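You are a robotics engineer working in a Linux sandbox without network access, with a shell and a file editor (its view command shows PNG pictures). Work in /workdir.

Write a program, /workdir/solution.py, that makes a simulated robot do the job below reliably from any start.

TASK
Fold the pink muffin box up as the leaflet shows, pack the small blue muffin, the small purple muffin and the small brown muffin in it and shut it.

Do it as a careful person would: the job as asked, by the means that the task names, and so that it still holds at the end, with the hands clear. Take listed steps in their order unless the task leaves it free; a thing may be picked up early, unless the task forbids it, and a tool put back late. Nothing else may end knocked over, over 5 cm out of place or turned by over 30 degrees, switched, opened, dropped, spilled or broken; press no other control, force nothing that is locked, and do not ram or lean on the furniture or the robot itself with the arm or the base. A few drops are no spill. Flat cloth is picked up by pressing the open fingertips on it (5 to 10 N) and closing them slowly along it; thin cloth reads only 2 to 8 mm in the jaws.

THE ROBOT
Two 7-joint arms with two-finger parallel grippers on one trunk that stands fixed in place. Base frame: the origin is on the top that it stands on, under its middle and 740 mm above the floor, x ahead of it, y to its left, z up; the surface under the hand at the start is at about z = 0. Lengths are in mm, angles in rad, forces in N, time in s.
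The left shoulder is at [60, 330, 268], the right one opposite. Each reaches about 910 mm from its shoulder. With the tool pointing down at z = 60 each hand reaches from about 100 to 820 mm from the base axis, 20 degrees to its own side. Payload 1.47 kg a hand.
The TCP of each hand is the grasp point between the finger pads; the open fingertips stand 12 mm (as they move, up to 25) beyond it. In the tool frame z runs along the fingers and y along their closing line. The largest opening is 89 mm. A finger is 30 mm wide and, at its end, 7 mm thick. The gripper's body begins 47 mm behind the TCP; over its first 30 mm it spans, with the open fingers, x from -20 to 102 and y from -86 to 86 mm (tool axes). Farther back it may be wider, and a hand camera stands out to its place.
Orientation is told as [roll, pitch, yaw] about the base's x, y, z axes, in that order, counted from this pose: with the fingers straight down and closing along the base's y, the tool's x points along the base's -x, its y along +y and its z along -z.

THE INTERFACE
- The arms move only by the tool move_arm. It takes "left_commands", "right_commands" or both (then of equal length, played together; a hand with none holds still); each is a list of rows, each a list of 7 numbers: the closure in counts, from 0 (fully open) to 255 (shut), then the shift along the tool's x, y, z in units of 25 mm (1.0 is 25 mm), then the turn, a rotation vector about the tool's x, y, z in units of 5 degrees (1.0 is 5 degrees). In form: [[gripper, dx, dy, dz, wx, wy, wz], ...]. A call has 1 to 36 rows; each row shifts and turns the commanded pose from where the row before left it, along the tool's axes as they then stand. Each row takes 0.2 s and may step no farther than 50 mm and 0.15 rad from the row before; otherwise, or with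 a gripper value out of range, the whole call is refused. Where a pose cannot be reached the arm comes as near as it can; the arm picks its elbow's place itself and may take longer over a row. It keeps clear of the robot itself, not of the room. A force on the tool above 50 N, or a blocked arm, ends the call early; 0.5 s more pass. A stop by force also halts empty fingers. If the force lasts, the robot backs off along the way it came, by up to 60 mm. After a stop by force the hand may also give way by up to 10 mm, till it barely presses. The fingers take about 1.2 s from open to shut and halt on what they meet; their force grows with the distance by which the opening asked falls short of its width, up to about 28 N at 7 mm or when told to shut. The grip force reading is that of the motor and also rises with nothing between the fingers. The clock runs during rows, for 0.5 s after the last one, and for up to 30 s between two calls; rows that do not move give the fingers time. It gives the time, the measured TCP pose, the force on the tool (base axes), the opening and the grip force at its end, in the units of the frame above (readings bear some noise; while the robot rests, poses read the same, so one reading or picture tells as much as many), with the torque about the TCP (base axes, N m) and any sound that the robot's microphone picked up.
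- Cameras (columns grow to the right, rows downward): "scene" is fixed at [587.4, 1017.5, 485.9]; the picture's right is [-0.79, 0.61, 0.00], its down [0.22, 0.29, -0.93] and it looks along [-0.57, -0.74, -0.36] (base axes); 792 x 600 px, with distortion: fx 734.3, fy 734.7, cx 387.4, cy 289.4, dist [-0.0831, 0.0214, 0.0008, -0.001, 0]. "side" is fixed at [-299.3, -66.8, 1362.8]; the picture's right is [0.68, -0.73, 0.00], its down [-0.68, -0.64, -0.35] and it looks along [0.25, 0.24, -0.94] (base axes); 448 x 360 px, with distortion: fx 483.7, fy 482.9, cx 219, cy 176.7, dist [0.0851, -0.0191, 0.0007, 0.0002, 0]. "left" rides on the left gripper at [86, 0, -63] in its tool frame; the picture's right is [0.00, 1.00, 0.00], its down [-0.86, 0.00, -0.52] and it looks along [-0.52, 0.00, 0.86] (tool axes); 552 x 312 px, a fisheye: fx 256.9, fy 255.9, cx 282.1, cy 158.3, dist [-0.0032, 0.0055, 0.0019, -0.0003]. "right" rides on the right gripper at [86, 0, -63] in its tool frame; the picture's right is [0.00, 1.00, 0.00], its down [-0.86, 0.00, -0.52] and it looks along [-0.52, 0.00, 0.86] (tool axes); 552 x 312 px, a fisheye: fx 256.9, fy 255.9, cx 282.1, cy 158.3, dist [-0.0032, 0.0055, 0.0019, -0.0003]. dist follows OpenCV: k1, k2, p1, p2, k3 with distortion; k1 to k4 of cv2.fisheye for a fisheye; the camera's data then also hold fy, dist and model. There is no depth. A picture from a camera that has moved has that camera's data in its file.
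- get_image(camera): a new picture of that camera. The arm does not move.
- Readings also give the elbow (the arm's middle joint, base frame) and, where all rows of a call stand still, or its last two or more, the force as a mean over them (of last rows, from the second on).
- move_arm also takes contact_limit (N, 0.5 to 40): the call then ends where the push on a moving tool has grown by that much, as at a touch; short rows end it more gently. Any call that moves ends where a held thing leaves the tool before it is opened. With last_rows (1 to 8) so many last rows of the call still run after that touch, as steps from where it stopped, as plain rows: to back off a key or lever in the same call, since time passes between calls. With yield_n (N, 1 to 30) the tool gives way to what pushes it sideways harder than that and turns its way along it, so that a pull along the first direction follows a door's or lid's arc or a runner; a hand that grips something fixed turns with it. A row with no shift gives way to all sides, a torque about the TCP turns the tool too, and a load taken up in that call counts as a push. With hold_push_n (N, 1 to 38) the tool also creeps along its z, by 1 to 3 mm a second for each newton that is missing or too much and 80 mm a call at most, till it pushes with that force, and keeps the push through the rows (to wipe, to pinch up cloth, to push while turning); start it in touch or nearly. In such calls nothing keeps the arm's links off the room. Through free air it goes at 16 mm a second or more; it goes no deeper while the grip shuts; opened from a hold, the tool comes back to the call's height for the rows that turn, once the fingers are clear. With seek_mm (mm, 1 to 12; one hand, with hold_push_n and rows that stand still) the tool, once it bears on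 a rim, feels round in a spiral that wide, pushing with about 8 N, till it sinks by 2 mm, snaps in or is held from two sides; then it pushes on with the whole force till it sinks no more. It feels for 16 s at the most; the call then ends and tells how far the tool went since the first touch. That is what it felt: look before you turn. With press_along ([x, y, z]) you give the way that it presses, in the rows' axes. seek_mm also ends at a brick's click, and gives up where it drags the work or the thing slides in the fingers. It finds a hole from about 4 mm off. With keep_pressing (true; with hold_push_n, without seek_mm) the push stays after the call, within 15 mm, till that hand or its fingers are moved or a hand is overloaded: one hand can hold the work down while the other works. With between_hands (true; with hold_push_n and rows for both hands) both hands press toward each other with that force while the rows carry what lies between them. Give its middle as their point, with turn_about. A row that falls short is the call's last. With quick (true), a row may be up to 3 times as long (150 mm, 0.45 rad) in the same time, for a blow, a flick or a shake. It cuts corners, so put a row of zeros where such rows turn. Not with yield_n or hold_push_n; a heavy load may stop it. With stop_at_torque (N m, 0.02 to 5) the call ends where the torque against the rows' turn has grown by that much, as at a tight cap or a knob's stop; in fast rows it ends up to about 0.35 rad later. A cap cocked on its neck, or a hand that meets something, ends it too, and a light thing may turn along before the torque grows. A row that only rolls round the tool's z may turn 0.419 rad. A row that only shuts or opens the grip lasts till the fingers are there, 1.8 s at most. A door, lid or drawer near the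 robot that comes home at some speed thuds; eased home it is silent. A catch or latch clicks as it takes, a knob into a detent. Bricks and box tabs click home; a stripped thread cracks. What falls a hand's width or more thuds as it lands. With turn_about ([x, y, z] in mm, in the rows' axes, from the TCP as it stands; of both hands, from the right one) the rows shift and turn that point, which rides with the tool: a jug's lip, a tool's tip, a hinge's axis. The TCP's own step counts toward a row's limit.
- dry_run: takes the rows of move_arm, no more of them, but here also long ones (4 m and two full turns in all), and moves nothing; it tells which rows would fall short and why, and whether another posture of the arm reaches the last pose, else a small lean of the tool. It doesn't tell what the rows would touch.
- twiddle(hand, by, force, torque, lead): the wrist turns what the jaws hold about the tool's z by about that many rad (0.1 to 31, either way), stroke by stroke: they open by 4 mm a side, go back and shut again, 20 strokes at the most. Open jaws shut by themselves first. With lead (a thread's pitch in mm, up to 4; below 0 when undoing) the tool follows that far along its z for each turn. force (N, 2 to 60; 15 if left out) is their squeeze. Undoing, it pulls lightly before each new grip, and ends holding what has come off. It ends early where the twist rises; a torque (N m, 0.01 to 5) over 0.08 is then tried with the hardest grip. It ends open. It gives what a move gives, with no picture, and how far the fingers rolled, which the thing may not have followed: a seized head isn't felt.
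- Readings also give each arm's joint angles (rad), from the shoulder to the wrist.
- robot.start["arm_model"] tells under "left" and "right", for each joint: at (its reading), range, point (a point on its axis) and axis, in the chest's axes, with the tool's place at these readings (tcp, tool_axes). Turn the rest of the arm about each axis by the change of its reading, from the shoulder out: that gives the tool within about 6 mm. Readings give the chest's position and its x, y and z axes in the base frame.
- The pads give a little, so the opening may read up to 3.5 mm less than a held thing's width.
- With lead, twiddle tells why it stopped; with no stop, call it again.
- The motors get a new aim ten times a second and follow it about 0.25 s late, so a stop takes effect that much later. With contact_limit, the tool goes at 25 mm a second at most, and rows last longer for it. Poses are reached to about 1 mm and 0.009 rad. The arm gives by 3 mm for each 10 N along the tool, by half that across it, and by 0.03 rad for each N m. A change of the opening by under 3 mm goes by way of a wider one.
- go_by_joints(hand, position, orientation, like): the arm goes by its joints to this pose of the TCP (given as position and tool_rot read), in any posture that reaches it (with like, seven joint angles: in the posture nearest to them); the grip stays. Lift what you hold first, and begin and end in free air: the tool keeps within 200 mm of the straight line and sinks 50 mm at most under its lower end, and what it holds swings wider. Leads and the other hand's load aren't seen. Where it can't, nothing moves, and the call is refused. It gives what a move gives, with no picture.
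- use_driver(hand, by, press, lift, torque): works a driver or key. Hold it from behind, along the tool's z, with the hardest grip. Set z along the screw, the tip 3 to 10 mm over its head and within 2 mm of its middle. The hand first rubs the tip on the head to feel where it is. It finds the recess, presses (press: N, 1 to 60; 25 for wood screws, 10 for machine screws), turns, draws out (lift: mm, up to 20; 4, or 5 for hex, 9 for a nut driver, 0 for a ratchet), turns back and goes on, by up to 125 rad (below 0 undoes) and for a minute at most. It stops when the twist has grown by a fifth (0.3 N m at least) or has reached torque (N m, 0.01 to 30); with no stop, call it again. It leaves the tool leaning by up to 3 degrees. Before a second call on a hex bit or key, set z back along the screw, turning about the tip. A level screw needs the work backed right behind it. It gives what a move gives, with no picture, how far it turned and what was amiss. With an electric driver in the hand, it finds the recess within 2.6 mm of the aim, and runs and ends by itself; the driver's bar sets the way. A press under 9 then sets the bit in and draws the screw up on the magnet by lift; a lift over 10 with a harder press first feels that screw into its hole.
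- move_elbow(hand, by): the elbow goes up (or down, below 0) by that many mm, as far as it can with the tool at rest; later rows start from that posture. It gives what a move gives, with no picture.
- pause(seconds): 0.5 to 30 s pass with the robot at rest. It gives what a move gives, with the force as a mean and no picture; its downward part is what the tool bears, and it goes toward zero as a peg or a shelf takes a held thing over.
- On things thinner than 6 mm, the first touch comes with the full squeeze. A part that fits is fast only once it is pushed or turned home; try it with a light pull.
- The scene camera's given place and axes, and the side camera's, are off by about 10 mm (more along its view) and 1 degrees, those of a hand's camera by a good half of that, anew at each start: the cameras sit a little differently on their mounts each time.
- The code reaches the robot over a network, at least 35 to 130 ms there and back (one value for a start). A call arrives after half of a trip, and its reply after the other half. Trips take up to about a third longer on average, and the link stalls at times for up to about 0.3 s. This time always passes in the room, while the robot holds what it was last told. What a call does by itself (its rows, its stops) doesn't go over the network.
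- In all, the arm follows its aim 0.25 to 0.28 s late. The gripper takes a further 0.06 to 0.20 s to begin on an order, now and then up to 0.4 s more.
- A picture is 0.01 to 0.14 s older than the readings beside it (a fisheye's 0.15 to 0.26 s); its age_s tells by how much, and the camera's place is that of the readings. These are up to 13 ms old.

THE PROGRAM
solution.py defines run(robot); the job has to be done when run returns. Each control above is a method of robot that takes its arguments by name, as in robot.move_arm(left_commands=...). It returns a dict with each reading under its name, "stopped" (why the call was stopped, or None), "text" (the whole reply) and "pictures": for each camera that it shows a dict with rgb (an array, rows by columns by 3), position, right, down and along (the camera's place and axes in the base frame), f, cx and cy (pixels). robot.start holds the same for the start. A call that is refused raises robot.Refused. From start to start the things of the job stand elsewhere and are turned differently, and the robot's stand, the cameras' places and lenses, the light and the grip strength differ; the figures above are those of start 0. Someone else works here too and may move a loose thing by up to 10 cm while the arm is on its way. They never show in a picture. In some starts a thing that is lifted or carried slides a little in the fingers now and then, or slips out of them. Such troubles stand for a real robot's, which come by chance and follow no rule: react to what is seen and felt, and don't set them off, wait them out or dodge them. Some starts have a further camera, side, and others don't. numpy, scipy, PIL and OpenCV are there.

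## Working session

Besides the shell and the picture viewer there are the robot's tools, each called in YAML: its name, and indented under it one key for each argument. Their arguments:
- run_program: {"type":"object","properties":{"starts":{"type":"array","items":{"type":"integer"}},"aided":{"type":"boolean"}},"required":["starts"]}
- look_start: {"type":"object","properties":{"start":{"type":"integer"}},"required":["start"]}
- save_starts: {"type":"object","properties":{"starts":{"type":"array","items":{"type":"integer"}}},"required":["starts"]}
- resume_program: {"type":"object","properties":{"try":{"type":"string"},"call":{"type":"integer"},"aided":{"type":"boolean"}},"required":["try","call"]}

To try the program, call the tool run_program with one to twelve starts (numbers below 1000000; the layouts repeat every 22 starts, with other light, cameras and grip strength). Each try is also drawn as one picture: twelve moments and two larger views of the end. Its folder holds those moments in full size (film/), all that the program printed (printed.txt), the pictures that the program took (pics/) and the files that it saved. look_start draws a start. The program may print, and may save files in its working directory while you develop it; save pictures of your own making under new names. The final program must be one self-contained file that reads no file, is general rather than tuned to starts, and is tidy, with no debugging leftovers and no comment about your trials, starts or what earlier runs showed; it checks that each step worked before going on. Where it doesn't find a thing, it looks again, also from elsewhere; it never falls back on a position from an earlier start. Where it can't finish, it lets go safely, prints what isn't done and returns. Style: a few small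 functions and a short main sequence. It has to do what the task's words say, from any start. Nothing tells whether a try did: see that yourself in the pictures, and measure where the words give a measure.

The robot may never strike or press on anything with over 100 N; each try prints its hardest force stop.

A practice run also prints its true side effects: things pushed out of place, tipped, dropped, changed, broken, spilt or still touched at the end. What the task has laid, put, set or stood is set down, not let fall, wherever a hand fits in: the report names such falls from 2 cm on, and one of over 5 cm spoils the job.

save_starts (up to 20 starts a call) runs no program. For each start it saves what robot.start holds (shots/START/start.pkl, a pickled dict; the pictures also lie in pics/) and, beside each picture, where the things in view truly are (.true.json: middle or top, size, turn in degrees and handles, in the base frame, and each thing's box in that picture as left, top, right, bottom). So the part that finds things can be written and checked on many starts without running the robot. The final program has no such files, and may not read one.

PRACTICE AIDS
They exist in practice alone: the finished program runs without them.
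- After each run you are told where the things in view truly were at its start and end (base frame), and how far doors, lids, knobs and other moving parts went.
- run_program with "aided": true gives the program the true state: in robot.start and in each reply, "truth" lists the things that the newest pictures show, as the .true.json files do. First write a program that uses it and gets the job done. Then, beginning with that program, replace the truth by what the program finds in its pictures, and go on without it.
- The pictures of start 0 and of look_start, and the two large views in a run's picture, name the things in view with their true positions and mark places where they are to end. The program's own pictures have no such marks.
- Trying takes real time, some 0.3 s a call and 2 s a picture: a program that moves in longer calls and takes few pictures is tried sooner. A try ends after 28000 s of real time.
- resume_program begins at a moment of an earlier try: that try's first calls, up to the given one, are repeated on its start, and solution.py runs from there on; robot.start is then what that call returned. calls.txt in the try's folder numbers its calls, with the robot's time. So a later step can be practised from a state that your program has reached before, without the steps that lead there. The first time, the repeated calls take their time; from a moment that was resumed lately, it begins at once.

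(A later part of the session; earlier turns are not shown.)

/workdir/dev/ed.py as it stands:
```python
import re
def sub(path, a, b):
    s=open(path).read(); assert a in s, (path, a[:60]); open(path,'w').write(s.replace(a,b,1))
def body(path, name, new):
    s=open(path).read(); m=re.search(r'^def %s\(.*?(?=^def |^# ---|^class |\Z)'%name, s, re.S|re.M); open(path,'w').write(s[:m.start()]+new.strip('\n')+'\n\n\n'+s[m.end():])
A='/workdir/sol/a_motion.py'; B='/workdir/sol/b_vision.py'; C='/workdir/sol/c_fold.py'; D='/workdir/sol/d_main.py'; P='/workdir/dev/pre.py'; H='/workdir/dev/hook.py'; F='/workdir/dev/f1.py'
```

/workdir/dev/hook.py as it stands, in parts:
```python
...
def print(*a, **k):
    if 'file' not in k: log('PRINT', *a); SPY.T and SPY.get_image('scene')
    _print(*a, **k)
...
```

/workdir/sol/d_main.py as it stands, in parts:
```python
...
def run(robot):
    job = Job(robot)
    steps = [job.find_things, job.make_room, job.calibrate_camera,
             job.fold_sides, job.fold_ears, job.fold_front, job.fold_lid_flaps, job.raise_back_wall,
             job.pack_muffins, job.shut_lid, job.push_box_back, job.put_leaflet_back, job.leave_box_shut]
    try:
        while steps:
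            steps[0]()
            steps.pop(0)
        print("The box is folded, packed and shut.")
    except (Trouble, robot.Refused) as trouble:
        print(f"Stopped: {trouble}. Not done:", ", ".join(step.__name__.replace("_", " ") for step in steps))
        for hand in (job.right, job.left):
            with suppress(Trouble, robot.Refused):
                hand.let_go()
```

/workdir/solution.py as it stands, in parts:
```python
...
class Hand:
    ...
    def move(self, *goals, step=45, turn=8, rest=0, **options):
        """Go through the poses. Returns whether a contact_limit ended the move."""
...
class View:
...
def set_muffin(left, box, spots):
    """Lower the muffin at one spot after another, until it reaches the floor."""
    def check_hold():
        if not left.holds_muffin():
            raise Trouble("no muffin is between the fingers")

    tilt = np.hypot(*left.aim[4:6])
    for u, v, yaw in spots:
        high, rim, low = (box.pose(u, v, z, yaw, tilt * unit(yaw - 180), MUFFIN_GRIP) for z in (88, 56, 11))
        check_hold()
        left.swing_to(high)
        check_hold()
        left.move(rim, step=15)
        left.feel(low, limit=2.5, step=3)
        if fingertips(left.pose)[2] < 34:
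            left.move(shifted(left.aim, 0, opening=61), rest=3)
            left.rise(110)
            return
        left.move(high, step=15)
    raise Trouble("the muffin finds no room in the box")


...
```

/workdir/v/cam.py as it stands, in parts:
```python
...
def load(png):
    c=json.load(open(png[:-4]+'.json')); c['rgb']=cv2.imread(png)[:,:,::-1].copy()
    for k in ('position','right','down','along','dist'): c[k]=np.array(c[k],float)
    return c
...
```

```bash
cd /workdir; grep -B16 -A22 "PRINT Again" runs/061_start2212/log.txt | cut -c1-150; for d in runs/061_*; do echo $d clicks $(grep -o "click" $d/log.txt | wc -l) thud $(grep -o thud $d/log.txt | wc -l) GAP $(grep -o "GAP [-0-9]*" $d/log.txt | cut -d' ' -f2 | sort -n | head -1) $(grep "lock_tabs R.* F" $d/log.txt | head -5 | grep -o "F\[.*\]" | tr -d '\n'); done
```

```text
#436 rise L[368.9 -2.8 108.3] w61 |
#437 park_right R[ 430.2 -435.3 105.4] w0 |
#438 muffins_inside L[485. 13.3 213.8] w0 |
#439 muffins_inside pic left |
  SEE [401.5 -25.9   1.4] err [1.5 0.1 0.4] q1.00 
  MUF {'blue': array([0.4, 1.2]), 'purple': array([ 4.3, -0.4]), 'brown': array([4.8, 2.6])}
#440 swing_to L[362.8 184.3 123.3] w82 |
#441 pick_muffin pic left |
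  MUF {'blue': array([1.4, 2.1]), 'purple': array([3.4, 0.7]), 'brown': array([-8.8,  7.7])}
#442 pick_muffin L[366.4 189.2 65.7] w82 |
#443 pick_muffin pic left |
  MUF {'blue': array([2.1, 1.2])}
#444 pick_muffin L[367.8 187.4 46.2] w82 |
#445 pick_muffin L[368.3 188.8 15.9] w82 |
#446 pick_muffin L[366.6 187.8 17.2] w53 | bl(365,188,21)
#447 pick_muffin L[365.6 187.3 83.9] w45 | bl(357,172,21)
PRINT Again: no muffin is between the fingers
#448 print pic scene |
#449 rise R[ 430.2 -435.1 105.4] w0 row 1: LEFT |
#450 rise R[ 429.2 -436.5 130.9] w0 |
#451 let_go L[365.8 187.4 86.1] w60 |
#452 let_go L[366.4 187.6 116.8] w80 |
#453 rise L[366.1 187.6 129.5] w80 |
#454 park_right R[ 430.5 -434.1 104.2] w0 |
#455 muffins_inside L[485.7 14.3 215.6] w0 |
#456 muffins_inside pic left |
  SEE [401.5 -26.    1.5] err [1.5 0.  0.5] q1.00 
  MUF {'blue': array([-0.3,  0.9]), 'purple': array([ 3.1, -0.3]), 'brown': array([3.8, 2. ])}
#457 swing_to L[359.1 174. 119.2] w67 |
#458 pick_muffin pic left |
  MUF {'blue': array([0.9, 2.3]), 'purple': array([2.8, 2.3])}
#459 pick_muffin L[356.3 174.4 65.5] w67 |
#460 pick_muffin pic left |
  MUF {'blue': array([1.9, 1.2]), 'purple': array([3. , 0.5])}
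#461 pick_muffin L[357.5 173.2 44.8] w67 |
#462 pick_muffin L[359.5 172.5 16. ] w67 |
#463 pick_muffin L[358.3 172.2 18.2] w53 | bl(357,173,21)
#464 pick_muffin L[357.9 173. 88. ] w53 | bl(356,174,91)
#465 swing_to L[402. -59.4 90.4] w53 | bl(402,-57,93)
runs/061_start2205 clicks 2 thud 0 GAP 13 F[ 8 1 12]F[-2 0 6]F[ 5 -1 21]F[ 4 -3 34]F[ 2 -4 36]
runs/061_start2207 clicks 2 thud 0 GAP 15 F[-1 0 4]F[ 1 -2 18]F[ 6 -2 23]F[ 3 -2 32]F[ 2 -3 36]
runs/061_start2208 clicks 2 thud 0 GAP 14 F[ 4 1 15]F[ 8 0 20]F[-1 -1 6]F[ 1 -3 29]F[ 1 -4 37]
runs/061_start2209 clicks 2 thud 0 GAP 14 F[0 0 3]F[ 5 2 13]F[ 4 3 21]F[ 1 3 28]F[-1 -1 35]
runs/061_start2210 clicks 2 thud 0 GAP 14 F[ 3 2 13]F[0 0 3]F[ 5 3 21]F[ 3 2 28]F[ 1 -1 36]
runs/061_start2211 clicks 2 thud 0 GAP 16 F[ 5 4 13]F[ 0 -1 3]F[ 1 0 24]F[ 2 1 27]F[ 0 -1 35]
runs/061_start2212 clicks 2 thud 0 GAP 10 F[ 7 2 13]F[ 8 -1 20]F[ 4 0 30]F[ 2 -3 37]
runs/061_start2213 clicks 2 thud 0 GAP 14 F[ 4 5 12]F[ 2 3 20]F[ 4 5 27]F[ 2 1 34]F[-5 -6 27]
runs/061_start2214 clicks 2 thud 0 GAP 15 F[ 3 5 13]F[-2 -1 4]F[ 2 -1 20]F[ 4 2 24]F[ 1 -2 35]
runs/061_start2215 clicks 2 thud 0 GAP 15 F[ 6 2 15]F[-1 -2 5]F[ 5 -1 21]F[ 5 -2 31]F[ 1 -5 38]
runs/061_start2216 clicks 2 thud 0 GAP 11 F[ 5 0 17]F[ 8 -1 21]F[ 4 0 31]F[ 2 -2 37]
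runs/061_start2217 clicks 2 thud 0 GAP 14 F[ 4 6 14]F[ 4 3 22]F[0 0 4]F[ 2 -1 26]F[ 0 -3 36]
```

```bash
cd /workdir; for d in runs/061_*; do grep -A1 "GAP \(1[0-3]\|[0-9]\) " $d/log.txt | grep -v "^--" | cut -c1-150 | sed "s/^/${d: -4} /"; done | head -40; python3 - <<'EOF'
import pickle,glob,collections,re
c=collections.Counter()
for f in glob.glob('/workdir/runs/061_*/rec.pkl'):
    F=open(f,'rb')
    while True:
        try: n,r=pickle.load(F)
        except EOFError: break
        for l in r.get('text','').split('\n'):
            if not re.match(r'(clock|left_|right_|chest|truth|heard)',l): c[re.sub(r'[-\d.]+','#',l)[:170]]+=1
for k,v in c.most_common(25): print(v,k)
EOF
```

```text
2205   GAP 13 [ 411.7 -229.3   84.2    0. ] [ 401.9 -232.2   92.1    0. ] row 19
2205 #302 seat R[ 275.6 -232.6 0.5] w0 row 10: TOUCH |
2212   GAP 13 [ 413.1 -238.5   84.1    0. ] [ 403.6 -242.8   91.7    0. ] row 19
2212 #312 seat R[ 274.9 -242. 0.1] w0 row 8: TOUCH |
2212   GAP 10 [ 423.1 -233.3  132.2    0. ] [ 415.4 -227.2  129.9    0. ] row 0
2212 #315 back_off R[ 266.7 -243.5 4.3] w0 |
2216   GAP 11 [ 418.1 -203.6  132.3    0. ] [ 409.4 -196.9  131.1    0. ] row 0
2216 #314 back_off R[ 260.5 -211.1 3.2] w0 |
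2678 right joints allow a turn about the tool's z of: [#, #]
2391 left joints allow a turn about the tool's z of: [#, #]
441 head pan, tilt: [#, #]
429 taken
269 stopped in row # (right hand): the force on the tool changed by as much as was asked; the commanded pose now lies on the row's line, as far along as the tool got
209 stopped in row # (left hand): the force on the tool changed by as much as was asked; the commanded pose now lies on the row's line, as far along as the tool got
15 stopped in row # (left hand): the held thing left the tool; the commanded pose is now the measured one
5 stopped in row # (right hand): the held thing left the tool; the commanded pose is now the measured one
```

```bash
cd /workdir; cat > /tmp/e.py <<'EOF'
import sys; sys.path.insert(0,'/workdir/dev')
from ed import *
sub(C,'''        left.move(rim, step=15)
''','''        left.move(rim, step=15)
        check_hold()
''')
sub(D,'except (Trouble, robot.Refused) as trouble:','except Exception as trouble:')
EOF
python3 /tmp/e.py; dev/mk final; cat sol/d_main.py; grep -n -i "start\|trial\|try \|debug\|truth" solution.py | grep -v "robot.start\|start +\|start =\|(start\|- start" 
```

```text
# ----------------------------------------------------------------- the job

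EARS = {f"{side} {end} ear": 91 for side in SIDES for end in ("front", "back")}
FRONT = {"front wall": 89, "wall top": 89, "inner wall": 91, "far side": 90, "near side": 90}
FRONT_HALFWAY = [{"inner wall": 90}, {"front wall": 35, "inner wall": 90},
                 {"front wall": 60, "wall top": 30, "inner wall": 100}]
SPRUNG = {"back wall": 50, "lid": 50}
SHUT = {"back wall": 88, "lid": 93, "flap": 86}
GRASPS = ((0, 82), (0, 67), (-90, 67), (-45, 67), (45, 67))


class Job:
    """The hands, and what they have seen and done so far."""

    def __init__(self, robot):
        self.left, self.right = Hand(robot, "left"), Hand(robot, "right")
        self.folded, self.muffins = dict.fromkeys(CREASES, 0), {}
        self.box = self.blank_home = self.work = self.leaflet_home = None

    def attempt(self, action, *arguments):
        """Whether the action ran to its end; if not, the hands get clear."""
        try:
            action(*arguments)
            return True
        except Trouble as trouble:
            print("Again:", trouble)
            self.right.let_go()
            self.left.let_go()
            return False

    # ---- looking

    def survey_muffins(self, *first):
        """Look from above for the muffins whose places are not known."""
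        for x, y, yaw in (*first, (240, 540, 180), (400, 430, 180), (150, 640, 250), (300, 620, 150)):
            if len(self.muffins) < 3:
                self.left.rise(290)
                self.left.swing_to(BASE.pose(x, y, 290, yaw))
                self.muffins = {**find_muffins(self.left.look()), **self.muffins}
        if len(self.muffins) < 3:
            raise Trouble("not all muffins are to be seen")

    def park_right(self):
        right = self.right
        right.straighten()
        if right.aim[0] < 330:
            right.fly(BASE.pose(340, right.aim[1] - 50, 120, right.aim[3]))
        y = np.interp(self.work.origin[1], (-135, -10), (-435, -252))
        right.fly(BASE.pose(430, y, 105, np.clip(right.aim[3], -200, -135)))
        right.straighten()

    def look(self, *outcomes, v=-40, lengthwise=False):
        """Find the box as it was or with one of the outcomes. Only a view along it shows how sides and wings stand."""
        x, y, _ = self.box.point(0, v)
        over, along = BASE.pose(max(x + 85, 235), max(y, -170), 215, 180), self.box.pose(0, v - 10, 215, 270)
        poses = [along, shifted(along, 85 * UP)] if lengthwise else [over, along, shifted(over, 85 * UP)]
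        guesses = [np.r_[self.box.state[:3], list({**self.folded, **outcome}.values())] for outcome in ({}, *outcomes)]
        self.park_right()
        fits = []
        for pose in poses:
            self.left.fly(pose)
            view = self.left.look()
            state, share = fit_box([view], guesses)
            fits.append((share, state, view))
            if share > 0.85:
                break
        share, state, view = max(fits, key=lambda fit: fit[0])
        if share < 0.55:
            raise Trouble("the box cannot be made out")
        self.box = Box(state)
        return view

    # ---- steps

    def find_things(self):
        self.right.rise(290)
        self.survey_muffins()
        self.work = Frame(335, np.clip(min(y for _, y in self.muffins.values()) - 420, -135, -10))
        for y in (self.right.aim[1], 100, -150):
            self.right.move(BASE.pose(280, y, 290, 0, (25, 0)), rest=2)
            view = self.right.look()
            self.leaflet_home = find_leaflet(view, [(x, y, 0) for x in (230, 330) for y in (-240, -80, 80, 240)])
            self.box = self.blank_home = find_blank(view)
            if self.leaflet_home and self.box:
                return
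        raise Trouble("the blank or the leaflet is not to be seen")

    def hand_for(self, y):
        """The hand whose base lies farther from this place; the other one gets out of its way."""
        if y > -50:
            self.left.swing_to(BASE.pose(70, 720, 290, 270))
            self.left.straighten()
            return self.right
        self.right.fly(BASE.pose(400, -540, 290, -45))
        self.left.swing_to(BASE.pose(320, 100, 290, 0))
        return self.left

    def move_leaflet_away(self):
        leaflet = self.leaflet_home
        hand = self.hand_for(leaflet.origin[1])
        for _ in range(3):
            if self.attempt(push_leaflet, hand, leaflet):
                leaflet = Frame(505, leaflet.origin[1])
            leaflet = see_leaflet(hand, leaflet)
            if nearest_x(leaflet) > 475:
                return hand
        raise Trouble("the leaflet does not make room")

    def make_room(self):
        """Push the leaflet away and draw the blank out to where both hands reach it."""
        hand = self.move_leaflet_away()
        place = self.box.origin[:2]
        for _ in range(10):
            self.box = see_blank(hand, *place)
            if np.linalg.norm(self.work.origin - self.box.origin) < 20:
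                break
            self.attempt(drag_blank, hand, self.box, self.work)
            place = hand.pose[:2] - (20, 0)
        else:
            raise Trouble("the blank does not slide")
        if hand is self.right:
            hand.fly(BASE.pose(400, -150, 130, -20))
            self.park_right()
            self.left.swing_to(BASE.pose(420, 100, 215, 180))

    def calibrate_camera(self):
        self.park_right()
        for _ in range(3):
            views = []
            for u, v, yaw in ((0, 130, 270), (-10, -45, 90), (85, -60, 180)):
                self.left.fly(self.box.pose(u, v, 215, yaw))
                views.append(self.left.look())
            self.box = find_blank(views[-1]) or self.box
            numbers, share = calibrate(views, self.box.state[:3])
            self.box = Box(np.r_[numbers[:3], FLAT])
            if share > 0.85:
                return
        raise Trouble("the pictures of the blank do not agree")

    def fold(self, action, result, *arguments, slack=18, misses=(), **view):
        """Repeat the action until the creases are seen to stand at the angles of the result."""
        for _ in range(4):
            if not self.attempt(action, self.left, self.right, self.box, *arguments):
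                self.left.fly(shifted(self.left.aim, [0, 130, 60]))
            self.look(result, *misses, **view)
            if all(self.box.angles[crease] > angle - slack for crease, angle in result.items()):
                self.folded.update(result)
                return
        raise Trouble("these creases do not stay folded: " + ", ".join(result))

    def carry(self, x, y, v=-40):
        goal = Frame(x, y)
        for _ in range(4):
            if np.linalg.norm(goal.origin - self.box.origin) < 12 and abs(self.box.yaw) < 4:
                return
            if self.attempt(carry, self.left, self.box, goal):
                self.box = Box(np.r_[x, y, 0, self.box.state[3:]])
            self.look(v=v)
        raise Trouble("the box does not follow the hand")

    def fold_sides(self):
        for name in SIDES:
            result = {name + " side": 86, name + " front ear": -36, name + " back ear": -36}
            self.fold(fold_side, result, name, v=60, lengthwise=True)
            if name == "far":
                self.carry(*self.work.origin[:2])

    def fold_ears(self):
        self.fold(fold_ears, EARS, v=-20, slack=30)

    def fold_front(self):
        self.fold(fold_front, FRONT, slack=12, misses=FRONT_HALFWAY, v=0)

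    def fold_lid_flaps(self):
        y = min(228, min(y for _, y in self.muffins.values()) - 155)
        self.carry(335, y, v=-120)
        self.fold(fold_wing, {"far wing": 90}, "far", slack=7, v=-185, lengthwise=True)
        self.carry(np.clip(200 + np.sqrt(max(235 ** 2 - (y + 120) ** 2, 0)), 335, 405), y, v=-120)
        self.fold(fold_wing, {"near wing": 90}, "near", slack=7, v=-185, lengthwise=True)
        self.fold(fold_flap, {"flap": 70}, v=-120, slack=15)

    def raise_back_wall(self):
        self.fold(raise_back_wall, {"back wall": 35}, v=40, slack=12)

    def muffins_inside(self):
        """Look at the box and for the muffins. Returns the spots of those that are in it."""
        self.muffins.update(find_muffins(self.look(v=40)))
        self.survey_muffins((*self.box.point(0, 60)[:2], 270))
        spots = {colour: self.box.local(np.r_[place, 0])[:2] for colour, place in self.muffins.items()}
        return {colour: spot for colour, spot in spots.items() if abs(spot).max() < 70}

    def pack_muffins(self):
        """Go on until each muffin has been set down in the box and is seen there."""
        def rank(colour):
            return colour not in inside, misses[colour], np.linalg.norm(self.muffins[colour] - SHOULDERS["left"][:2])

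        misses, packed = dict.fromkeys(self.muffins, 0), set()
        for _ in range(15):
            inside = self.muffins_inside()
            packed = {colour for colour in inside if colour in packed or misses[colour] >= len(GRASPS)}
            if len(packed) == 3:
                return
            colour = min(set(self.muffins) - packed, key=rank)
            inside.pop(colour, None)
            twist, opening = GRASPS[misses[colour] % len(GRASPS)]
            if (self.attempt(pick_muffin, self.left, colour, self.muffins.pop(colour), twist, opening)
                    and self.attempt(set_muffin, self.left, self.box, free_spots(inside.values()))):
                packed.add(colour)
            else:
                misses[colour] += 1
        raise Trouble("a muffin does not get into the box")

    def shut_lid(self):
        for _ in range(4):
            felt_shut = self.attempt(shut_lid, self.left, self.right, self.box)
            self.look(SHUT, SPRUNG, v=0)
            if felt_shut and self.box.angles["lid"] > 75:
                self.folded.update(SHUT)
                return
        raise Trouble("the lid does not stay shut")

    def push_box_back(self):
        """Clear the place where the leaflet stood."""
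        x = nearest_x(self.leaflet_home) - 18
        for _ in range(3):
            if self.attempt(push_box, self.left, self.box, x, self.blank_home.origin[1]):
                self.box = Box(np.r_[self.left.pose[:2] - (109, 0), self.box.state[2:]])
            self.look(SPRUNG, v=0)
            if self.box.origin[0] + 76 < x + 25:
                return
        raise Trouble("the box does not slide back")

    def put_leaflet_back(self):
        home = self.leaflet_home
        hand = self.left if home.origin[1] > -50 else self.right
        if hand is self.right:
            self.left.fly(BASE.pose(330, 330, 300, 180))
        leaflet = Frame(505, home.origin[1])
        for _ in range(4):
            leaflet = see_leaflet(hand, leaflet)
            if np.linalg.norm(leaflet.point(96, 0) - home.point(96, 0)) < 30 and abs(leaflet.yaw - home.yaw) < 20:
                return
            if self.attempt(pull_leaflet, hand, leaflet, home):
                leaflet = home
        raise Trouble("the leaflet does not come back to its place")

    def leave_box_shut(self):
        if self.box.angles["lid"] < 75:
            raise Trouble("the lid has come open again")


def run(robot):
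    job = Job(robot)
    steps = [job.find_things, job.make_room, job.calibrate_camera,
             job.fold_sides, job.fold_ears, job.fold_front, job.fold_lid_flaps, job.raise_back_wall,
             job.pack_muffins, job.shut_lid, job.push_box_back, job.put_leaflet_back, job.leave_box_shut]
    try:
        while steps:
            steps[0]()
            steps.pop(0)
        print("The box is folded, packed and shut.")
    except Exception as trouble:
        print(f"Stopped: {trouble}. Not done:", ", ".join(step.__name__.replace("_", " ") for step in steps))
        for hand in (job.right, job.left):
            with suppress(Trouble, robot.Refused):
                hand.let_go()
402:                while (trial := score(state + move)) > best:
403:                    state, best, better = state + move, trial, True
```

```bash
cd /workdir; rm -rf dev/sol062; cp -r sol dev/sol062; dev/mk final; wc -l solution.py; md5sum solution.py
```

```text
1258 solution.py
1c77847767663ac914665950d1855846  solution.py
```

run_program:
  starts: [20,21,3003,3005,3007,3010,3011,3014,3015,3017,3018,3020]

```text
start 20: the program ran to its end; ended at 885 s after 462 calls; force stops 0; side effects: none; picture: runs/062_start20/film.png
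truly, at the start (base frame, mm): pink muffin box middle [163.0, 125.0, 2.0], turned 179.0 degrees; small blue muffin middle [285.0, 498.0, 21.0], turned -105.0 degrees; pink muffin box inside top [162.0, 123.0, 3.0], turned 179.0 degrees; small purple muffin middle [198.0, 513.0, 21.0], turned -35.0 degrees; small brown muffin middle [115.0, 544.0, 21.0], turned 35.0 degrees; box leaflet middle [428.0, 153.0, 133.0], turned -104.0 degrees; pink muffin box left back ear middle [262.0, 15.0, 2.0], turned to 0.0 degrees (shut 90.0, open 0.0); pink muffin box left side middle [265.0, 122.0, 2.0], turned to -0.0 degrees (shut 90.0, open 0.0); pink muffin box left lid wing middle [249.0, -90.0, 2.0], turned to 0.0 degrees (shut 90.0, open 0.0); pink muffin box left front ear middle [267.0, 230.0, 2.0], turned to -0.0 degrees (shut 90.0, open 0.0); pink muffin box back wall middle [160.0, 17.0, 2.0], turned to -0.0 degrees (shut 90.0, open 0.0); pink muffin box lid middle [157.0, -84.0, 2.0], turned to 0.0 degrees (shut 90.0, open 0.0); folded blue t-shirt middle [292.0, 871.0, 31.0], turned -89.0 degrees; pink muffin box front wall middle [165.0, 232.0, 2.0], turned to -0.0 degrees (shut 90.0, open 0.0); long platter middle [199.0, 517.0, 6.0], turned 75.0 degrees; folded navy t-shirt middle [295.0, 875.0, 10.0], turned -91.0 degrees
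truly, at the end (base frame, mm): pink muffin box middle [192.0, 190.0, 2.0], turned 179.0 degrees; small blue muffin middle [193.0, 157.0, 20.0], turned 127.0 degrees; pink muffin box inside top [192.0, 188.0, 3.0], turned 179.0 degrees; small purple muffin middle [162.0, 214.0, 20.0], turned -90.0 degrees; small brown muffin middle [221.0, 211.0, 20.0], turned -41.0 degrees; box leaflet middle [432.0, 137.0, 133.0], turned -103.0 degrees; pink muffin box lid middle [192.0, 183.0, 51.0], turned to 93.8 degrees (shut 90.0, open 0.0); pink muffin box left back ear middle [239.0, 111.0, 27.0], turned to 89.5 degrees (shut 90.0, open 0.0); pink muffin box left lid wing middle [263.0, 185.0, 31.0], turned to 92.8 degrees (shut 90.0, open 0.0); pink muffin box left side middle [269.0, 189.0, 27.0], turned to 89.7 degrees (shut 90.0, open 0.0); pink muffin box back wall middle [190.0, 108.0, 27.0], turned to 87.6 degrees (shut 90.0, open 0.0); pink muffin box wall top middle [193.0, 269.0, 53.0], turned to 86.7 degrees (shut 90.0, open 0.0); pink muffin box right back ear middle [143.0, 113.0, 27.0], turned to 89.5 degrees (shut 90.0, open 0.0); pink muffin box left front ear middle [241.0, 268.0, 27.0], turned to 89.6 degrees (shut 90.0, open 0.0); pink muffin box lid flap middle [193.0, 260.0, 28.0], turned to 86.0 degrees (shut 90.0, open 0.0); pink muffin box right lid wing middle [121.0, 187.0, 31.0], turned to 93.6 degrees (shut 90.0, open 0.0)
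truly, parts that move: pink muffin box left back ear turns from 90 (shut) to 0 (open) degrees: 0 at the start, -74.7 to 169.6 on the way, 89.5 at the end; pink muffin box left side turns from 90 (shut) to 0 (open) degrees: -0 at the start, -0 to 160 on the way, 89.7 at the end; pink muffin box left lid wing turns from 90 (shut) to 0 (open) degrees: 0 at the start, 0 to 170.6 on the way, 92.8 at the end; pink muffin box left front ear turns from 90 (shut) to 0 (open) degrees: -0 at the start, -74.7 to 171.6 on the way, 89.6 at the end; pink muffin box back wall turns from 90 (shut) to 0 (open) degrees: -0 at the start, -0.5 to 90.6 on the way, 87.6 at the end; pink muffin box lid turns from 90 (shut) to 0 (open) degrees: 0 at the start, -0.7 to 93.8 on the way, 93.8 at the end; pink muffin box front wall turns from 90 (shut) to 0 (open) degrees: -0 at the start, -0.2 to 90.6 on the way, 89.5 at the end; pink muffin box inner wall turns from 90 (shut) to 0 (open) degrees: 0 at the start, 0 to 154.8 on the way, 92.5 at the end
The box is folded, packed and shut.

start 21: the program ran to its end; ended at 852 s after 467 calls; force stops 0; side effects: none; picture: runs/062_start21/film.png
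truly, at the start (base frame, mm): pink muffin box middle [150.0, 142.0, 2.0], turned 174.0 degrees; small blue muffin middle [31.0, 527.0, 21.0], turned 74.0 degrees; pink muffin box inside top [150.0, 140.0, 3.0], turned 174.0 degrees; small purple muffin middle [118.0, 510.0, 21.0], turned 144.0 degrees; small brown muffin middle [200.0, 478.0, 21.0], turned -146.0 degrees; box leaflet middle [417.0, 168.0, 133.0], turned -107.0 degrees; pink muffin box left back ear middle [241.0, 25.0, 2.0], turned to 0.0 degrees (shut 90.0, open 0.0); pink muffin box left side middle [252.0, 131.0, 2.0], turned to -0.0 degrees (shut 90.0, open 0.0); pink muffin box left lid wing middle [220.0, -79.0, 2.0], turned to 0.0 degrees (shut 90.0, open 0.0); pink muffin box left front ear middle [262.0, 238.0, 2.0], turned to -0.0 degrees (shut 90.0, open 0.0); pink muffin box back wall middle [139.0, 35.0, 2.0], turned to -0.0 degrees (shut 90.0, open 0.0); pink muffin box lid middle [129.0, -67.0, 2.0], turned to 0.0 degrees (shut 90.0, open 0.0); folded blue t-shirt middle [292.0, 871.0, 31.0], turned -89.0 degrees; pink muffin box front wall middle [161.0, 248.0, 2.0], turned to -0.0 degrees (shut 90.0, open 0.0); long platter middle [117.0, 506.0, 6.0], turned -106.0 degrees; pink muffin box wall top middle [164.0, 277.0, 2.0], turned to -0.0 degrees (shut 90.0, open 0.0)
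truly, at the end (base frame, mm): pink muffin box middle [174.0, 185.0, 2.0], turned 179.0 degrees; small blue muffin middle [143.0, 209.0, 20.0], turned -26.0 degrees; pink muffin box inside top [174.0, 183.0, 3.0], turned 179.0 degrees; small purple muffin middle [206.0, 209.0, 20.0], turned 72.0 degrees; small brown muffin middle [174.0, 159.0, 20.0], turned 77.0 degrees; box leaflet middle [426.0, 165.0, 133.0], turned -107.0 degrees; pink muffin box left lid wing middle [245.0, 179.0, 31.0], turned to 91.9 degrees (shut 90.0, open 0.0); pink muffin box lid middle [174.0, 178.0, 50.0], turned to 94.0 degrees (shut 90.0, open 0.0); pink muffin box left side middle [251.0, 184.0, 27.0], turned to 90.0 degrees (shut 90.0, open 0.0); pink muffin box left back ear middle [221.0, 106.0, 27.0], turned to 89.5 degrees (shut 90.0, open 0.0); pink muffin box back wall middle [173.0, 102.0, 27.0], turned to 87.6 degrees (shut 90.0, open 0.0); pink muffin box wall top middle [175.0, 263.0, 53.0], turned to 87.5 degrees (shut 90.0, open 0.0); pink muffin box left front ear middle [223.0, 262.0, 27.0], turned to 89.6 degrees (shut 90.0, open 0.0); pink muffin box lid flap middle [175.0, 255.0, 27.0], turned to 85.8 degrees (shut 90.0, open 0.0); pink muffin box right back ear middle [125.0, 107.0, 27.0], turned to 89.5 degrees (shut 90.0, open 0.0); pink muffin box inner wall middle [175.0, 259.0, 28.0], turned to 91.7 degrees (shut 90.0, open 0.0)
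truly, parts that move: pink muffin box left back ear turns from 90 (shut) to 0 (open) degrees: 0 at the start, -74 to 169.7 on the way, 89.5 at the end; pink muffin box left side turns from 90 (shut) to 0 (open) degrees: -0 at the start, -0 to 159.8 on the way, 90 at the end; pink muffin box left lid wing turns from 90 (shut) to 0 (open) degrees: 0 at the start, 0 to 170.9 on the way, 91.9 at the end; pink muffin box left front ear turns from 90 (shut) to 0 (open) degrees: -0 at the start, -74 to 169.5 on the way, 89.6 at the end; pink muffin box back wall turns from 90 (shut) to 0 (open) degrees: -0 at the start, -1 to 90.5 on the way, 87.6 at the end; pink muffin box lid turns from 90 (shut) to 0 (open) degrees: 0 at the start, -0.6 to 94.1 on the way, 94 at the end; pink muffin box front wall turns from 90 (shut) to 0 (open) degrees: -0 at the start, -0.2 to 90.6 on the way, 89.4 at the end; pink muffin box wall top turns from 90 (shut) to 0 (open) degrees: -0 at the start, -0.3 to 90.3 on the way, 87.5 at the end
The box is folded, packed and shut.

start 3003: the program ran to its end; ended at 882 s after 478 calls; force stops 0; side effects: none; picture: runs/062_start3003/film.png
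truly, at the start (base frame, mm): pink muffin box middle [169.0, 106.0, 2.0], turned -174.0 degrees; small blue muffin middle [245.0, 535.0, 21.0], turned -98.0 degrees; pink muffin box inside top [169.0, 105.0, 3.0], turned -174.0 degrees; small purple muffin middle [157.0, 540.0, 21.0], turned -28.0 degrees; small brown muffin middle [71.0, 560.0, 21.0], turned 42.0 degrees; box leaflet middle [428.0, 69.0, 133.0], turned -81.0 degrees; pink muffin box left back ear middle [282.0, 12.0, 2.0], turned to 0.0 degrees (shut 90.0, open 0.0); pink muffin box left lid wing middle [284.0, -94.0, 2.0], turned to 0.0 degrees (shut 90.0, open 0.0); long platter middle [158.0, 544.0, 6.0], turned 82.0 degrees; pink muffin box left side middle [270.0, 118.0, 2.0], turned to -0.0 degrees (shut 90.0, open 0.0); folded blue t-shirt middle [292.0, 871.0, 31.0], turned -89.0 degrees; folded navy t-shirt middle [295.0, 875.0, 10.0], turned -91.0 degrees; pink muffin box back wall middle [181.0, 0.0, 2.0], turned to -0.0 degrees (shut 90.0, open 0.0); pink muffin box lid middle [192.0, -101.0, 2.0], turned to 0.0 degrees (shut 90.0, open 0.0); pink muffin box left front ear middle [258.0, 225.0, 2.0], turned to -0.0 degrees (shut 90.0, open 0.0)
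truly, at the end (base frame, mm): pink muffin box middle [206.0, 198.0, 2.0], turned 180.0 degrees; pink muffin box inside top [206.0, 196.0, 3.0], turned 180.0 degrees; small brown muffin middle [237.0, 221.0, 20.0], turned -46.0 degrees; box leaflet middle [435.0, 69.0, 133.0], turned -80.0 degrees; pink muffin box left back ear middle [254.0, 119.0, 27.0], turned to 89.5 degrees (shut 90.0, open 0.0); pink muffin box back wall middle [206.0, 115.0, 27.0], turned to 87.6 degrees (shut 90.0, open 0.0); pink muffin box lid middle [206.0, 191.0, 51.0], turned to 93.3 degrees (shut 90.0, open 0.0); pink muffin box left lid wing middle [277.0, 194.0, 32.0], turned to 93.3 degrees (shut 90.0, open 0.0); pink muffin box right back ear middle [158.0, 120.0, 27.0], turned to 89.5 degrees (shut 90.0, open 0.0); pink muffin box left side middle [283.0, 198.0, 27.0], turned to 90.3 degrees (shut 90.0, open 0.0); pink muffin box right lid wing middle [135.0, 194.0, 32.0], turned to 92.6 degrees (shut 90.0, open 0.0); pink muffin box wall top middle [207.0, 276.0, 53.0], turned to 86.2 degrees (shut 90.0, open 0.0); pink muffin box right side middle [130.0, 198.0, 27.0], turned to 90.1 degrees (shut 90.0, open 0.0); pink muffin box left front ear middle [254.0, 276.0, 27.0], turned to 89.6 degrees (shut 90.0, open 0.0); pink muffin box lid flap middle [207.0, 268.0, 29.0], turned to 86.5 degrees (shut 90.0, open 0.0); pink muffin box inner wall middle [207.0, 273.0, 28.0], turned to 93.0 degrees (shut 90.0, open 0.0)
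truly, parts that move: pink muffin box left back ear turns from 90 (shut) to 0 (open) degrees: 0 at the start, -78.5 to 169.8 on the way, 89.5 at the end; pink muffin box left lid wing turns from 90 (shut) to 0 (open) degrees: 0 at the start, 0 to 172 on the way, 93.3 at the end; pink muffin box left side turns from 90 (shut) to 0 (open) degrees: -0 at the start, -0 to 161.1 on the way, 90.3 at the end; pink muffin box back wall turns from 90 (shut) to 0 (open) degrees: -0 at the start, -0.9 to 90.5 on the way, 87.6 at the end; pink muffin box lid turns from 90 (shut) to 0 (open) degrees: 0 at the start, -0.7 to 93.3 on the way, 93.3 at the end; pink muffin box left front ear turns from 90 (shut) to 0 (open) degrees: -0 at the start, -78.5 to 170.3 on the way, 89.6 at the end; pink muffin box inner wall turns from 90 (shut) to 0 (open) degrees: 0 at the start, 0 to 154.7 on the way, 93 at the end; pink muffin box wall top turns from 90 (shut) to 0 (open) degrees: -0 at the start, -0.3 to 89.7 on the way, 86.2 at the end
The box is folded, packed and shut.

start 3005: the program ran to its end; ended at 889 s after 466 calls; force stops 0; side effects: none; picture: runs/062_start3005/film.png
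truly, at the start (base frame, mm): pink muffin box middle [144.0, 139.0, 2.0], turned 172.0 degrees; small blue muffin middle [68.0, 481.0, 21.0], turned 110.0 degrees; pink muffin box inside top [144.0, 137.0, 3.0], turned 172.0 degrees; small purple muffin middle [148.0, 519.0, 21.0], turned -180.0 degrees; small brown muffin middle [233.0, 542.0, 21.0], turned -110.0 degrees; box leaflet middle [384.0, 42.0, 133.0], turned -89.0 degrees; pink muffin box left back ear middle [230.0, 19.0, 2.0], turned to 0.0 degrees (shut 90.0, open 0.0); pink muffin box left side middle [245.0, 124.0, 2.0], turned to -0.0 degrees (shut 90.0, open 0.0); pink muffin box left front ear middle [261.0, 231.0, 2.0], turned to -0.0 degrees (shut 90.0, open 0.0); pink muffin box left lid wing middle [204.0, -85.0, 2.0], turned to 0.0 degrees (shut 90.0, open 0.0); folded blue t-shirt middle [292.0, 871.0, 31.0], turned -89.0 degrees; long platter middle [149.0, 516.0, 6.0], turned -70.0 degrees; folded navy t-shirt middle [295.0, 875.0, 10.0], turned -91.0 degrees; pink muffin box back wall middle [129.0, 33.0, 2.0], turned to -0.0 degrees (shut 90.0, open 0.0); pink muffin box lid middle [114.0, -68.0, 2.0], turned to 0.0 degrees (shut 90.0, open 0.0); pink muffin box front wall middle [160.0, 245.0, 2.0], turned to -0.0 degrees (shut 90.0, open 0.0)
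truly, at the end (base frame, mm): pink muffin box middle [205.0, 192.0, 2.0], turned -180.0 degrees; small blue muffin middle [235.0, 217.0, 20.0], turned 25.0 degrees; pink muffin box inside top [205.0, 190.0, 3.0], turned -180.0 degrees; box leaflet middle [400.0, 41.0, 133.0], turned -89.0 degrees; pink muffin box left back ear middle [253.0, 114.0, 27.0], turned to 89.5 degrees (shut 90.0, open 0.0); pink muffin box back wall middle [205.0, 109.0, 27.0], turned to 87.7 degrees (shut 90.0, open 0.0); pink muffin box lid middle [205.0, 185.0, 50.0], turned to 94.3 degrees (shut 90.0, open 0.0); pink muffin box left lid wing middle [276.0, 188.0, 30.0], turned to 92.7 degrees (shut 90.0, open 0.0); pink muffin box right back ear middle [157.0, 113.0, 27.0], turned to 89.5 degrees (shut 90.0, open 0.0); pink muffin box left side middle [281.0, 192.0, 27.0], turned to 90.3 degrees (shut 90.0, open 0.0); pink muffin box right lid wing middle [133.0, 187.0, 30.0], turned to 91.6 degrees (shut 90.0, open 0.0); pink muffin box wall top middle [204.0, 270.0, 53.0], turned to 86.8 degrees (shut 90.0, open 0.0); pink muffin box right side middle [128.0, 191.0, 27.0], turned to 90.1 degrees (shut 90.0, open 0.0); pink muffin box left front ear middle [251.0, 271.0, 27.0], turned to 89.6 degrees (shut 90.0, open 0.0); pink muffin box lid flap middle [204.0, 262.0, 26.0], turned to 85.4 degrees (shut 90.0, open 0.0); pink muffin box inner wall middle [204.0, 267.0, 28.0], turned to 92.4 degrees (shut 90.0, open 0.0)
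truly, parts that move: pink muffin box left back ear turns from 90 (shut) to 0 (open) degrees: 0 at the start, -75.1 to 169.8 on the way, 89.5 at the end; pink muffin box left side turns from 90 (shut) to 0 (open) degrees: -0 at the start, -0 to 160.1 on the way, 90.3 at the end; pink muffin box left front ear turns from 90 (shut) to 0 (open) degrees: -0 at the start, -75.2 to 169.9 on the way, 89.6 at the end; pink muffin box left lid wing turns from 90 (shut) to 0 (open) degrees: 0 at the start, 0 to 169 on the way, 92.7 at the end; pink muffin box back wall turns from 90 (shut) to 0 (open) degrees: -0 at the start, -0.9 to 90.5 on the way, 87.7 at the end; pink muffin box lid turns from 90 (shut) to 0 (open) degrees: 0 at the start, -0.7 to 94.4 on the way, 94.3 at the end; pink muffin box front wall turns from 90 (shut) to 0 (open) degrees: -0 at the start, -0.2 to 90.5 on the way, 89.4 at the end; pink muffin box inner wall turns from 90 (shut) to 0 (open) degrees: 0 at the start, 0 to 154.7 on the way, 92.4 at the end
The box is folded, packed and shut.

start 3007: the program ran to its end; ended at 872 s after 473 calls; force stops 0; side effects: none; picture: runs/062_start3007/film.png
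truly, at the start (base frame, mm): pink muffin box middle [144.0, -157.0, 2.0], turned 177.0 degrees; small blue muffin middle [239.0, 170.0, 21.0], turned 163.0 degrees; pink muffin box inside top [144.0, -159.0, 3.0], turned 177.0 degrees; small purple muffin middle [256.0, 257.0, 21.0], turned -127.0 degrees; small brown muffin middle [289.0, 339.0, 21.0], turned -57.0 degrees; box leaflet middle [408.0, -190.0, 133.0], turned -91.0 degrees; long platter middle [260.0, 256.0, 6.0], turned -17.0 degrees; pink muffin box left front ear middle [252.0, -55.0, 2.0], turned to -0.0 degrees (shut 90.0, open 0.0); pink muffin box left side middle [247.0, -162.0, 2.0], turned to -0.0 degrees (shut 90.0, open 0.0); pink muffin box wall top middle [151.0, -21.0, 2.0], turned to -0.0 degrees (shut 90.0, open 0.0); pink muffin box inner wall middle [153.0, 7.0, 2.0], turned to 0.0 degrees (shut 90.0, open 0.0); pink muffin box front wall middle [150.0, -50.0, 2.0], turned to -0.0 degrees (shut 90.0, open 0.0); pink muffin box left back ear middle [241.0, -269.0, 2.0], turned to 0.0 degrees (shut 90.0, open 0.0); folded blue t-shirt middle [292.0, 621.0, 31.0], turned -89.0 degrees
truly, at the end (base frame, mm): pink muffin box middle [209.0, -36.0, 2.0], turned 177.0 degrees; small blue muffin middle [209.0, -65.0, 20.0], turned 91.0 degrees; pink muffin box inside top [208.0, -37.0, 3.0], turned 177.0 degrees; small purple muffin middle [241.0, -14.0, 20.0], turned -109.0 degrees; small brown muffin middle [174.0, -10.0, 20.0], turned -61.0 degrees; box leaflet middle [412.0, -187.0, 133.0], turned -92.0 degrees; pink muffin box lid middle [208.0, -43.0, 52.0], turned to 92.9 degrees (shut 90.0, open 0.0); pink muffin box left back ear middle [252.0, -117.0, 27.0], turned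 to 89.5 degrees (shut 90.0, open 0.0); pink muffin box left lid wing middle [279.0, -44.0, 32.0], turned to 92.5 degrees (shut 90.0, open 0.0); pink muffin box back wall middle [204.0, -118.0, 27.0], turned to 87.6 degrees (shut 90.0, open 0.0); pink muffin box left side middle [285.0, -40.0, 27.0], turned to 89.8 degrees (shut 90.0, open 0.0); pink muffin box right back ear middle [156.0, -111.0, 27.0], turned to 89.5 degrees (shut 90.0, open 0.0); pink muffin box wall top middle [213.0, 43.0, 53.0], turned to 87.5 degrees (shut 90.0, open 0.0); long platter middle [260.0, 256.0, 6.0], turned -17.0 degrees; pink muffin box right lid wing middle [137.0, -36.0, 32.0], turned to 90.4 degrees (shut 90.0, open 0.0); pink muffin box left front ear middle [260.0, 40.0, 27.0], turned to 89.6 degrees (shut 90.0, open 0.0)
truly, parts that move: pink muffin box left front ear turns from 90 (shut) to 0 (open) degrees: -0 at the start, -74.6 to 171 on the way, 89.6 at the end; pink muffin box left side turns from 90 (shut) to 0 (open) degrees: -0 at the start, -0 to 160 on the way, 89.8 at the end; pink muffin box wall top turns from 90 (shut) to 0 (open) degrees: -0 at the start, -0.7 to 89.9 on the way, 87.5 at the end; pink muffin box inner wall turns from 90 (shut) to 0 (open) degrees: 0 at the start, 0 to 154.8 on the way, 91.7 at the end; pink muffin box front wall turns from 90 (shut) to 0 (open) degrees: -0 at the start, -0.2 to 90.5 on the way, 89.4 at the end; pink muffin box left back ear turns from 90 (shut) to 0 (open) degrees: 0 at the start, -74.5 to 169.6 on the way, 89.5 at the end; pink muffin box right front ear turns from 90 (shut) to 0 (open) degrees: -0 at the start, -76.2 to 169.7 on the way, 89.6 at the end; pink muffin box right side turns from 90 (shut)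 to 0 (open) degrees: -0 at the start, -0 to 160.5 on the way, 89.4 at the end
The box is folded, packed and shut.

start 3010: the program ran to its end; ended at 907 s after 471 calls; force stops 0; side effects: none; picture: runs/062_start3010/film.png
truly, at the start (base frame, mm): pink muffin box middle [134.0, 132.0, 2.0], turned 175.0 degrees; small blue muffin middle [105.0, 541.0, 21.0], turned 77.0 degrees; pink muffin box inside top [134.0, 130.0, 3.0], turned 175.0 degrees; small purple muffin middle [193.0, 529.0, 21.0], turned 147.0 degrees; small brown muffin middle [277.0, 502.0, 21.0], turned -143.0 degrees; box leaflet middle [385.0, 162.0, 133.0], turned -89.0 degrees; folded blue t-shirt middle [292.0, 871.0, 31.0], turned -89.0 degrees; pink muffin box left back ear middle [226.0, 17.0, 2.0], turned to 0.0 degrees (shut 90.0, open 0.0); long platter middle [192.0, 525.0, 6.0], turned -103.0 degrees; pink muffin box left side middle [236.0, 123.0, 2.0], turned to -0.0 degrees (shut 90.0, open 0.0); folded navy t-shirt middle [295.0, 875.0, 10.0], turned -91.0 degrees; pink muffin box left lid wing middle [207.0, -88.0, 2.0], turned to 0.0 degrees (shut 90.0, open 0.0); pink muffin box left front ear middle [245.0, 230.0, 2.0], turned to -0.0 degrees (shut 90.0, open 0.0); pink muffin box back wall middle [124.0, 25.0, 2.0], turned to -0.0 degrees (shut 90.0, open 0.0); pink muffin box lid middle [115.0, -76.0, 2.0], turned to 0.0 degrees (shut 90.0, open 0.0)
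truly, at the end (base frame, mm): pink muffin box middle [197.0, 187.0, 2.0], turned 180.0 degrees; small blue muffin middle [230.0, 211.0, 20.0], turned -1.0 degrees; pink muffin box inside top [197.0, 186.0, 3.0], turned 180.0 degrees; small brown muffin middle [198.0, 159.0, 20.0], turned 89.0 degrees; box leaflet middle [390.0, 162.0, 133.0], turned -90.0 degrees; pink muffin box lid middle [197.0, 180.0, 51.0], turned to 93.8 degrees (shut 90.0, open 0.0); pink muffin box left back ear middle [245.0, 109.0, 27.0], turned to 89.5 degrees (shut 90.0, open 0.0); pink muffin box left lid wing middle [267.0, 183.0, 31.0], turned to 95.0 degrees (shut 90.0, open 0.0); pink muffin box left side middle [274.0, 187.0, 27.0], turned to 89.6 degrees (shut 90.0, open 0.0); pink muffin box back wall middle [197.0, 105.0, 27.0], turned to 87.6 degrees (shut 90.0, open 0.0); pink muffin box wall top middle [197.0, 266.0, 53.0], turned to 85.4 degrees (shut 90.0, open 0.0); pink muffin box left front ear middle [245.0, 266.0, 27.0], turned to 89.6 degrees (shut 90.0, open 0.0); pink muffin box lid flap middle [197.0, 258.0, 28.0], turned to 85.9 degrees (shut 90.0, open 0.0); pink muffin box right lid wing middle [126.0, 183.0, 31.0], turned to 93.8 degrees (shut 90.0, open 0.0); pink muffin box inner wall middle [197.0, 262.0, 28.0], turned to 93.8 degrees (shut 90.0, open 0.0); pink muffin box front wall middle [197.0, 269.0, 27.0], turned to 89.5 degrees (shut 90.0, open 0.0)
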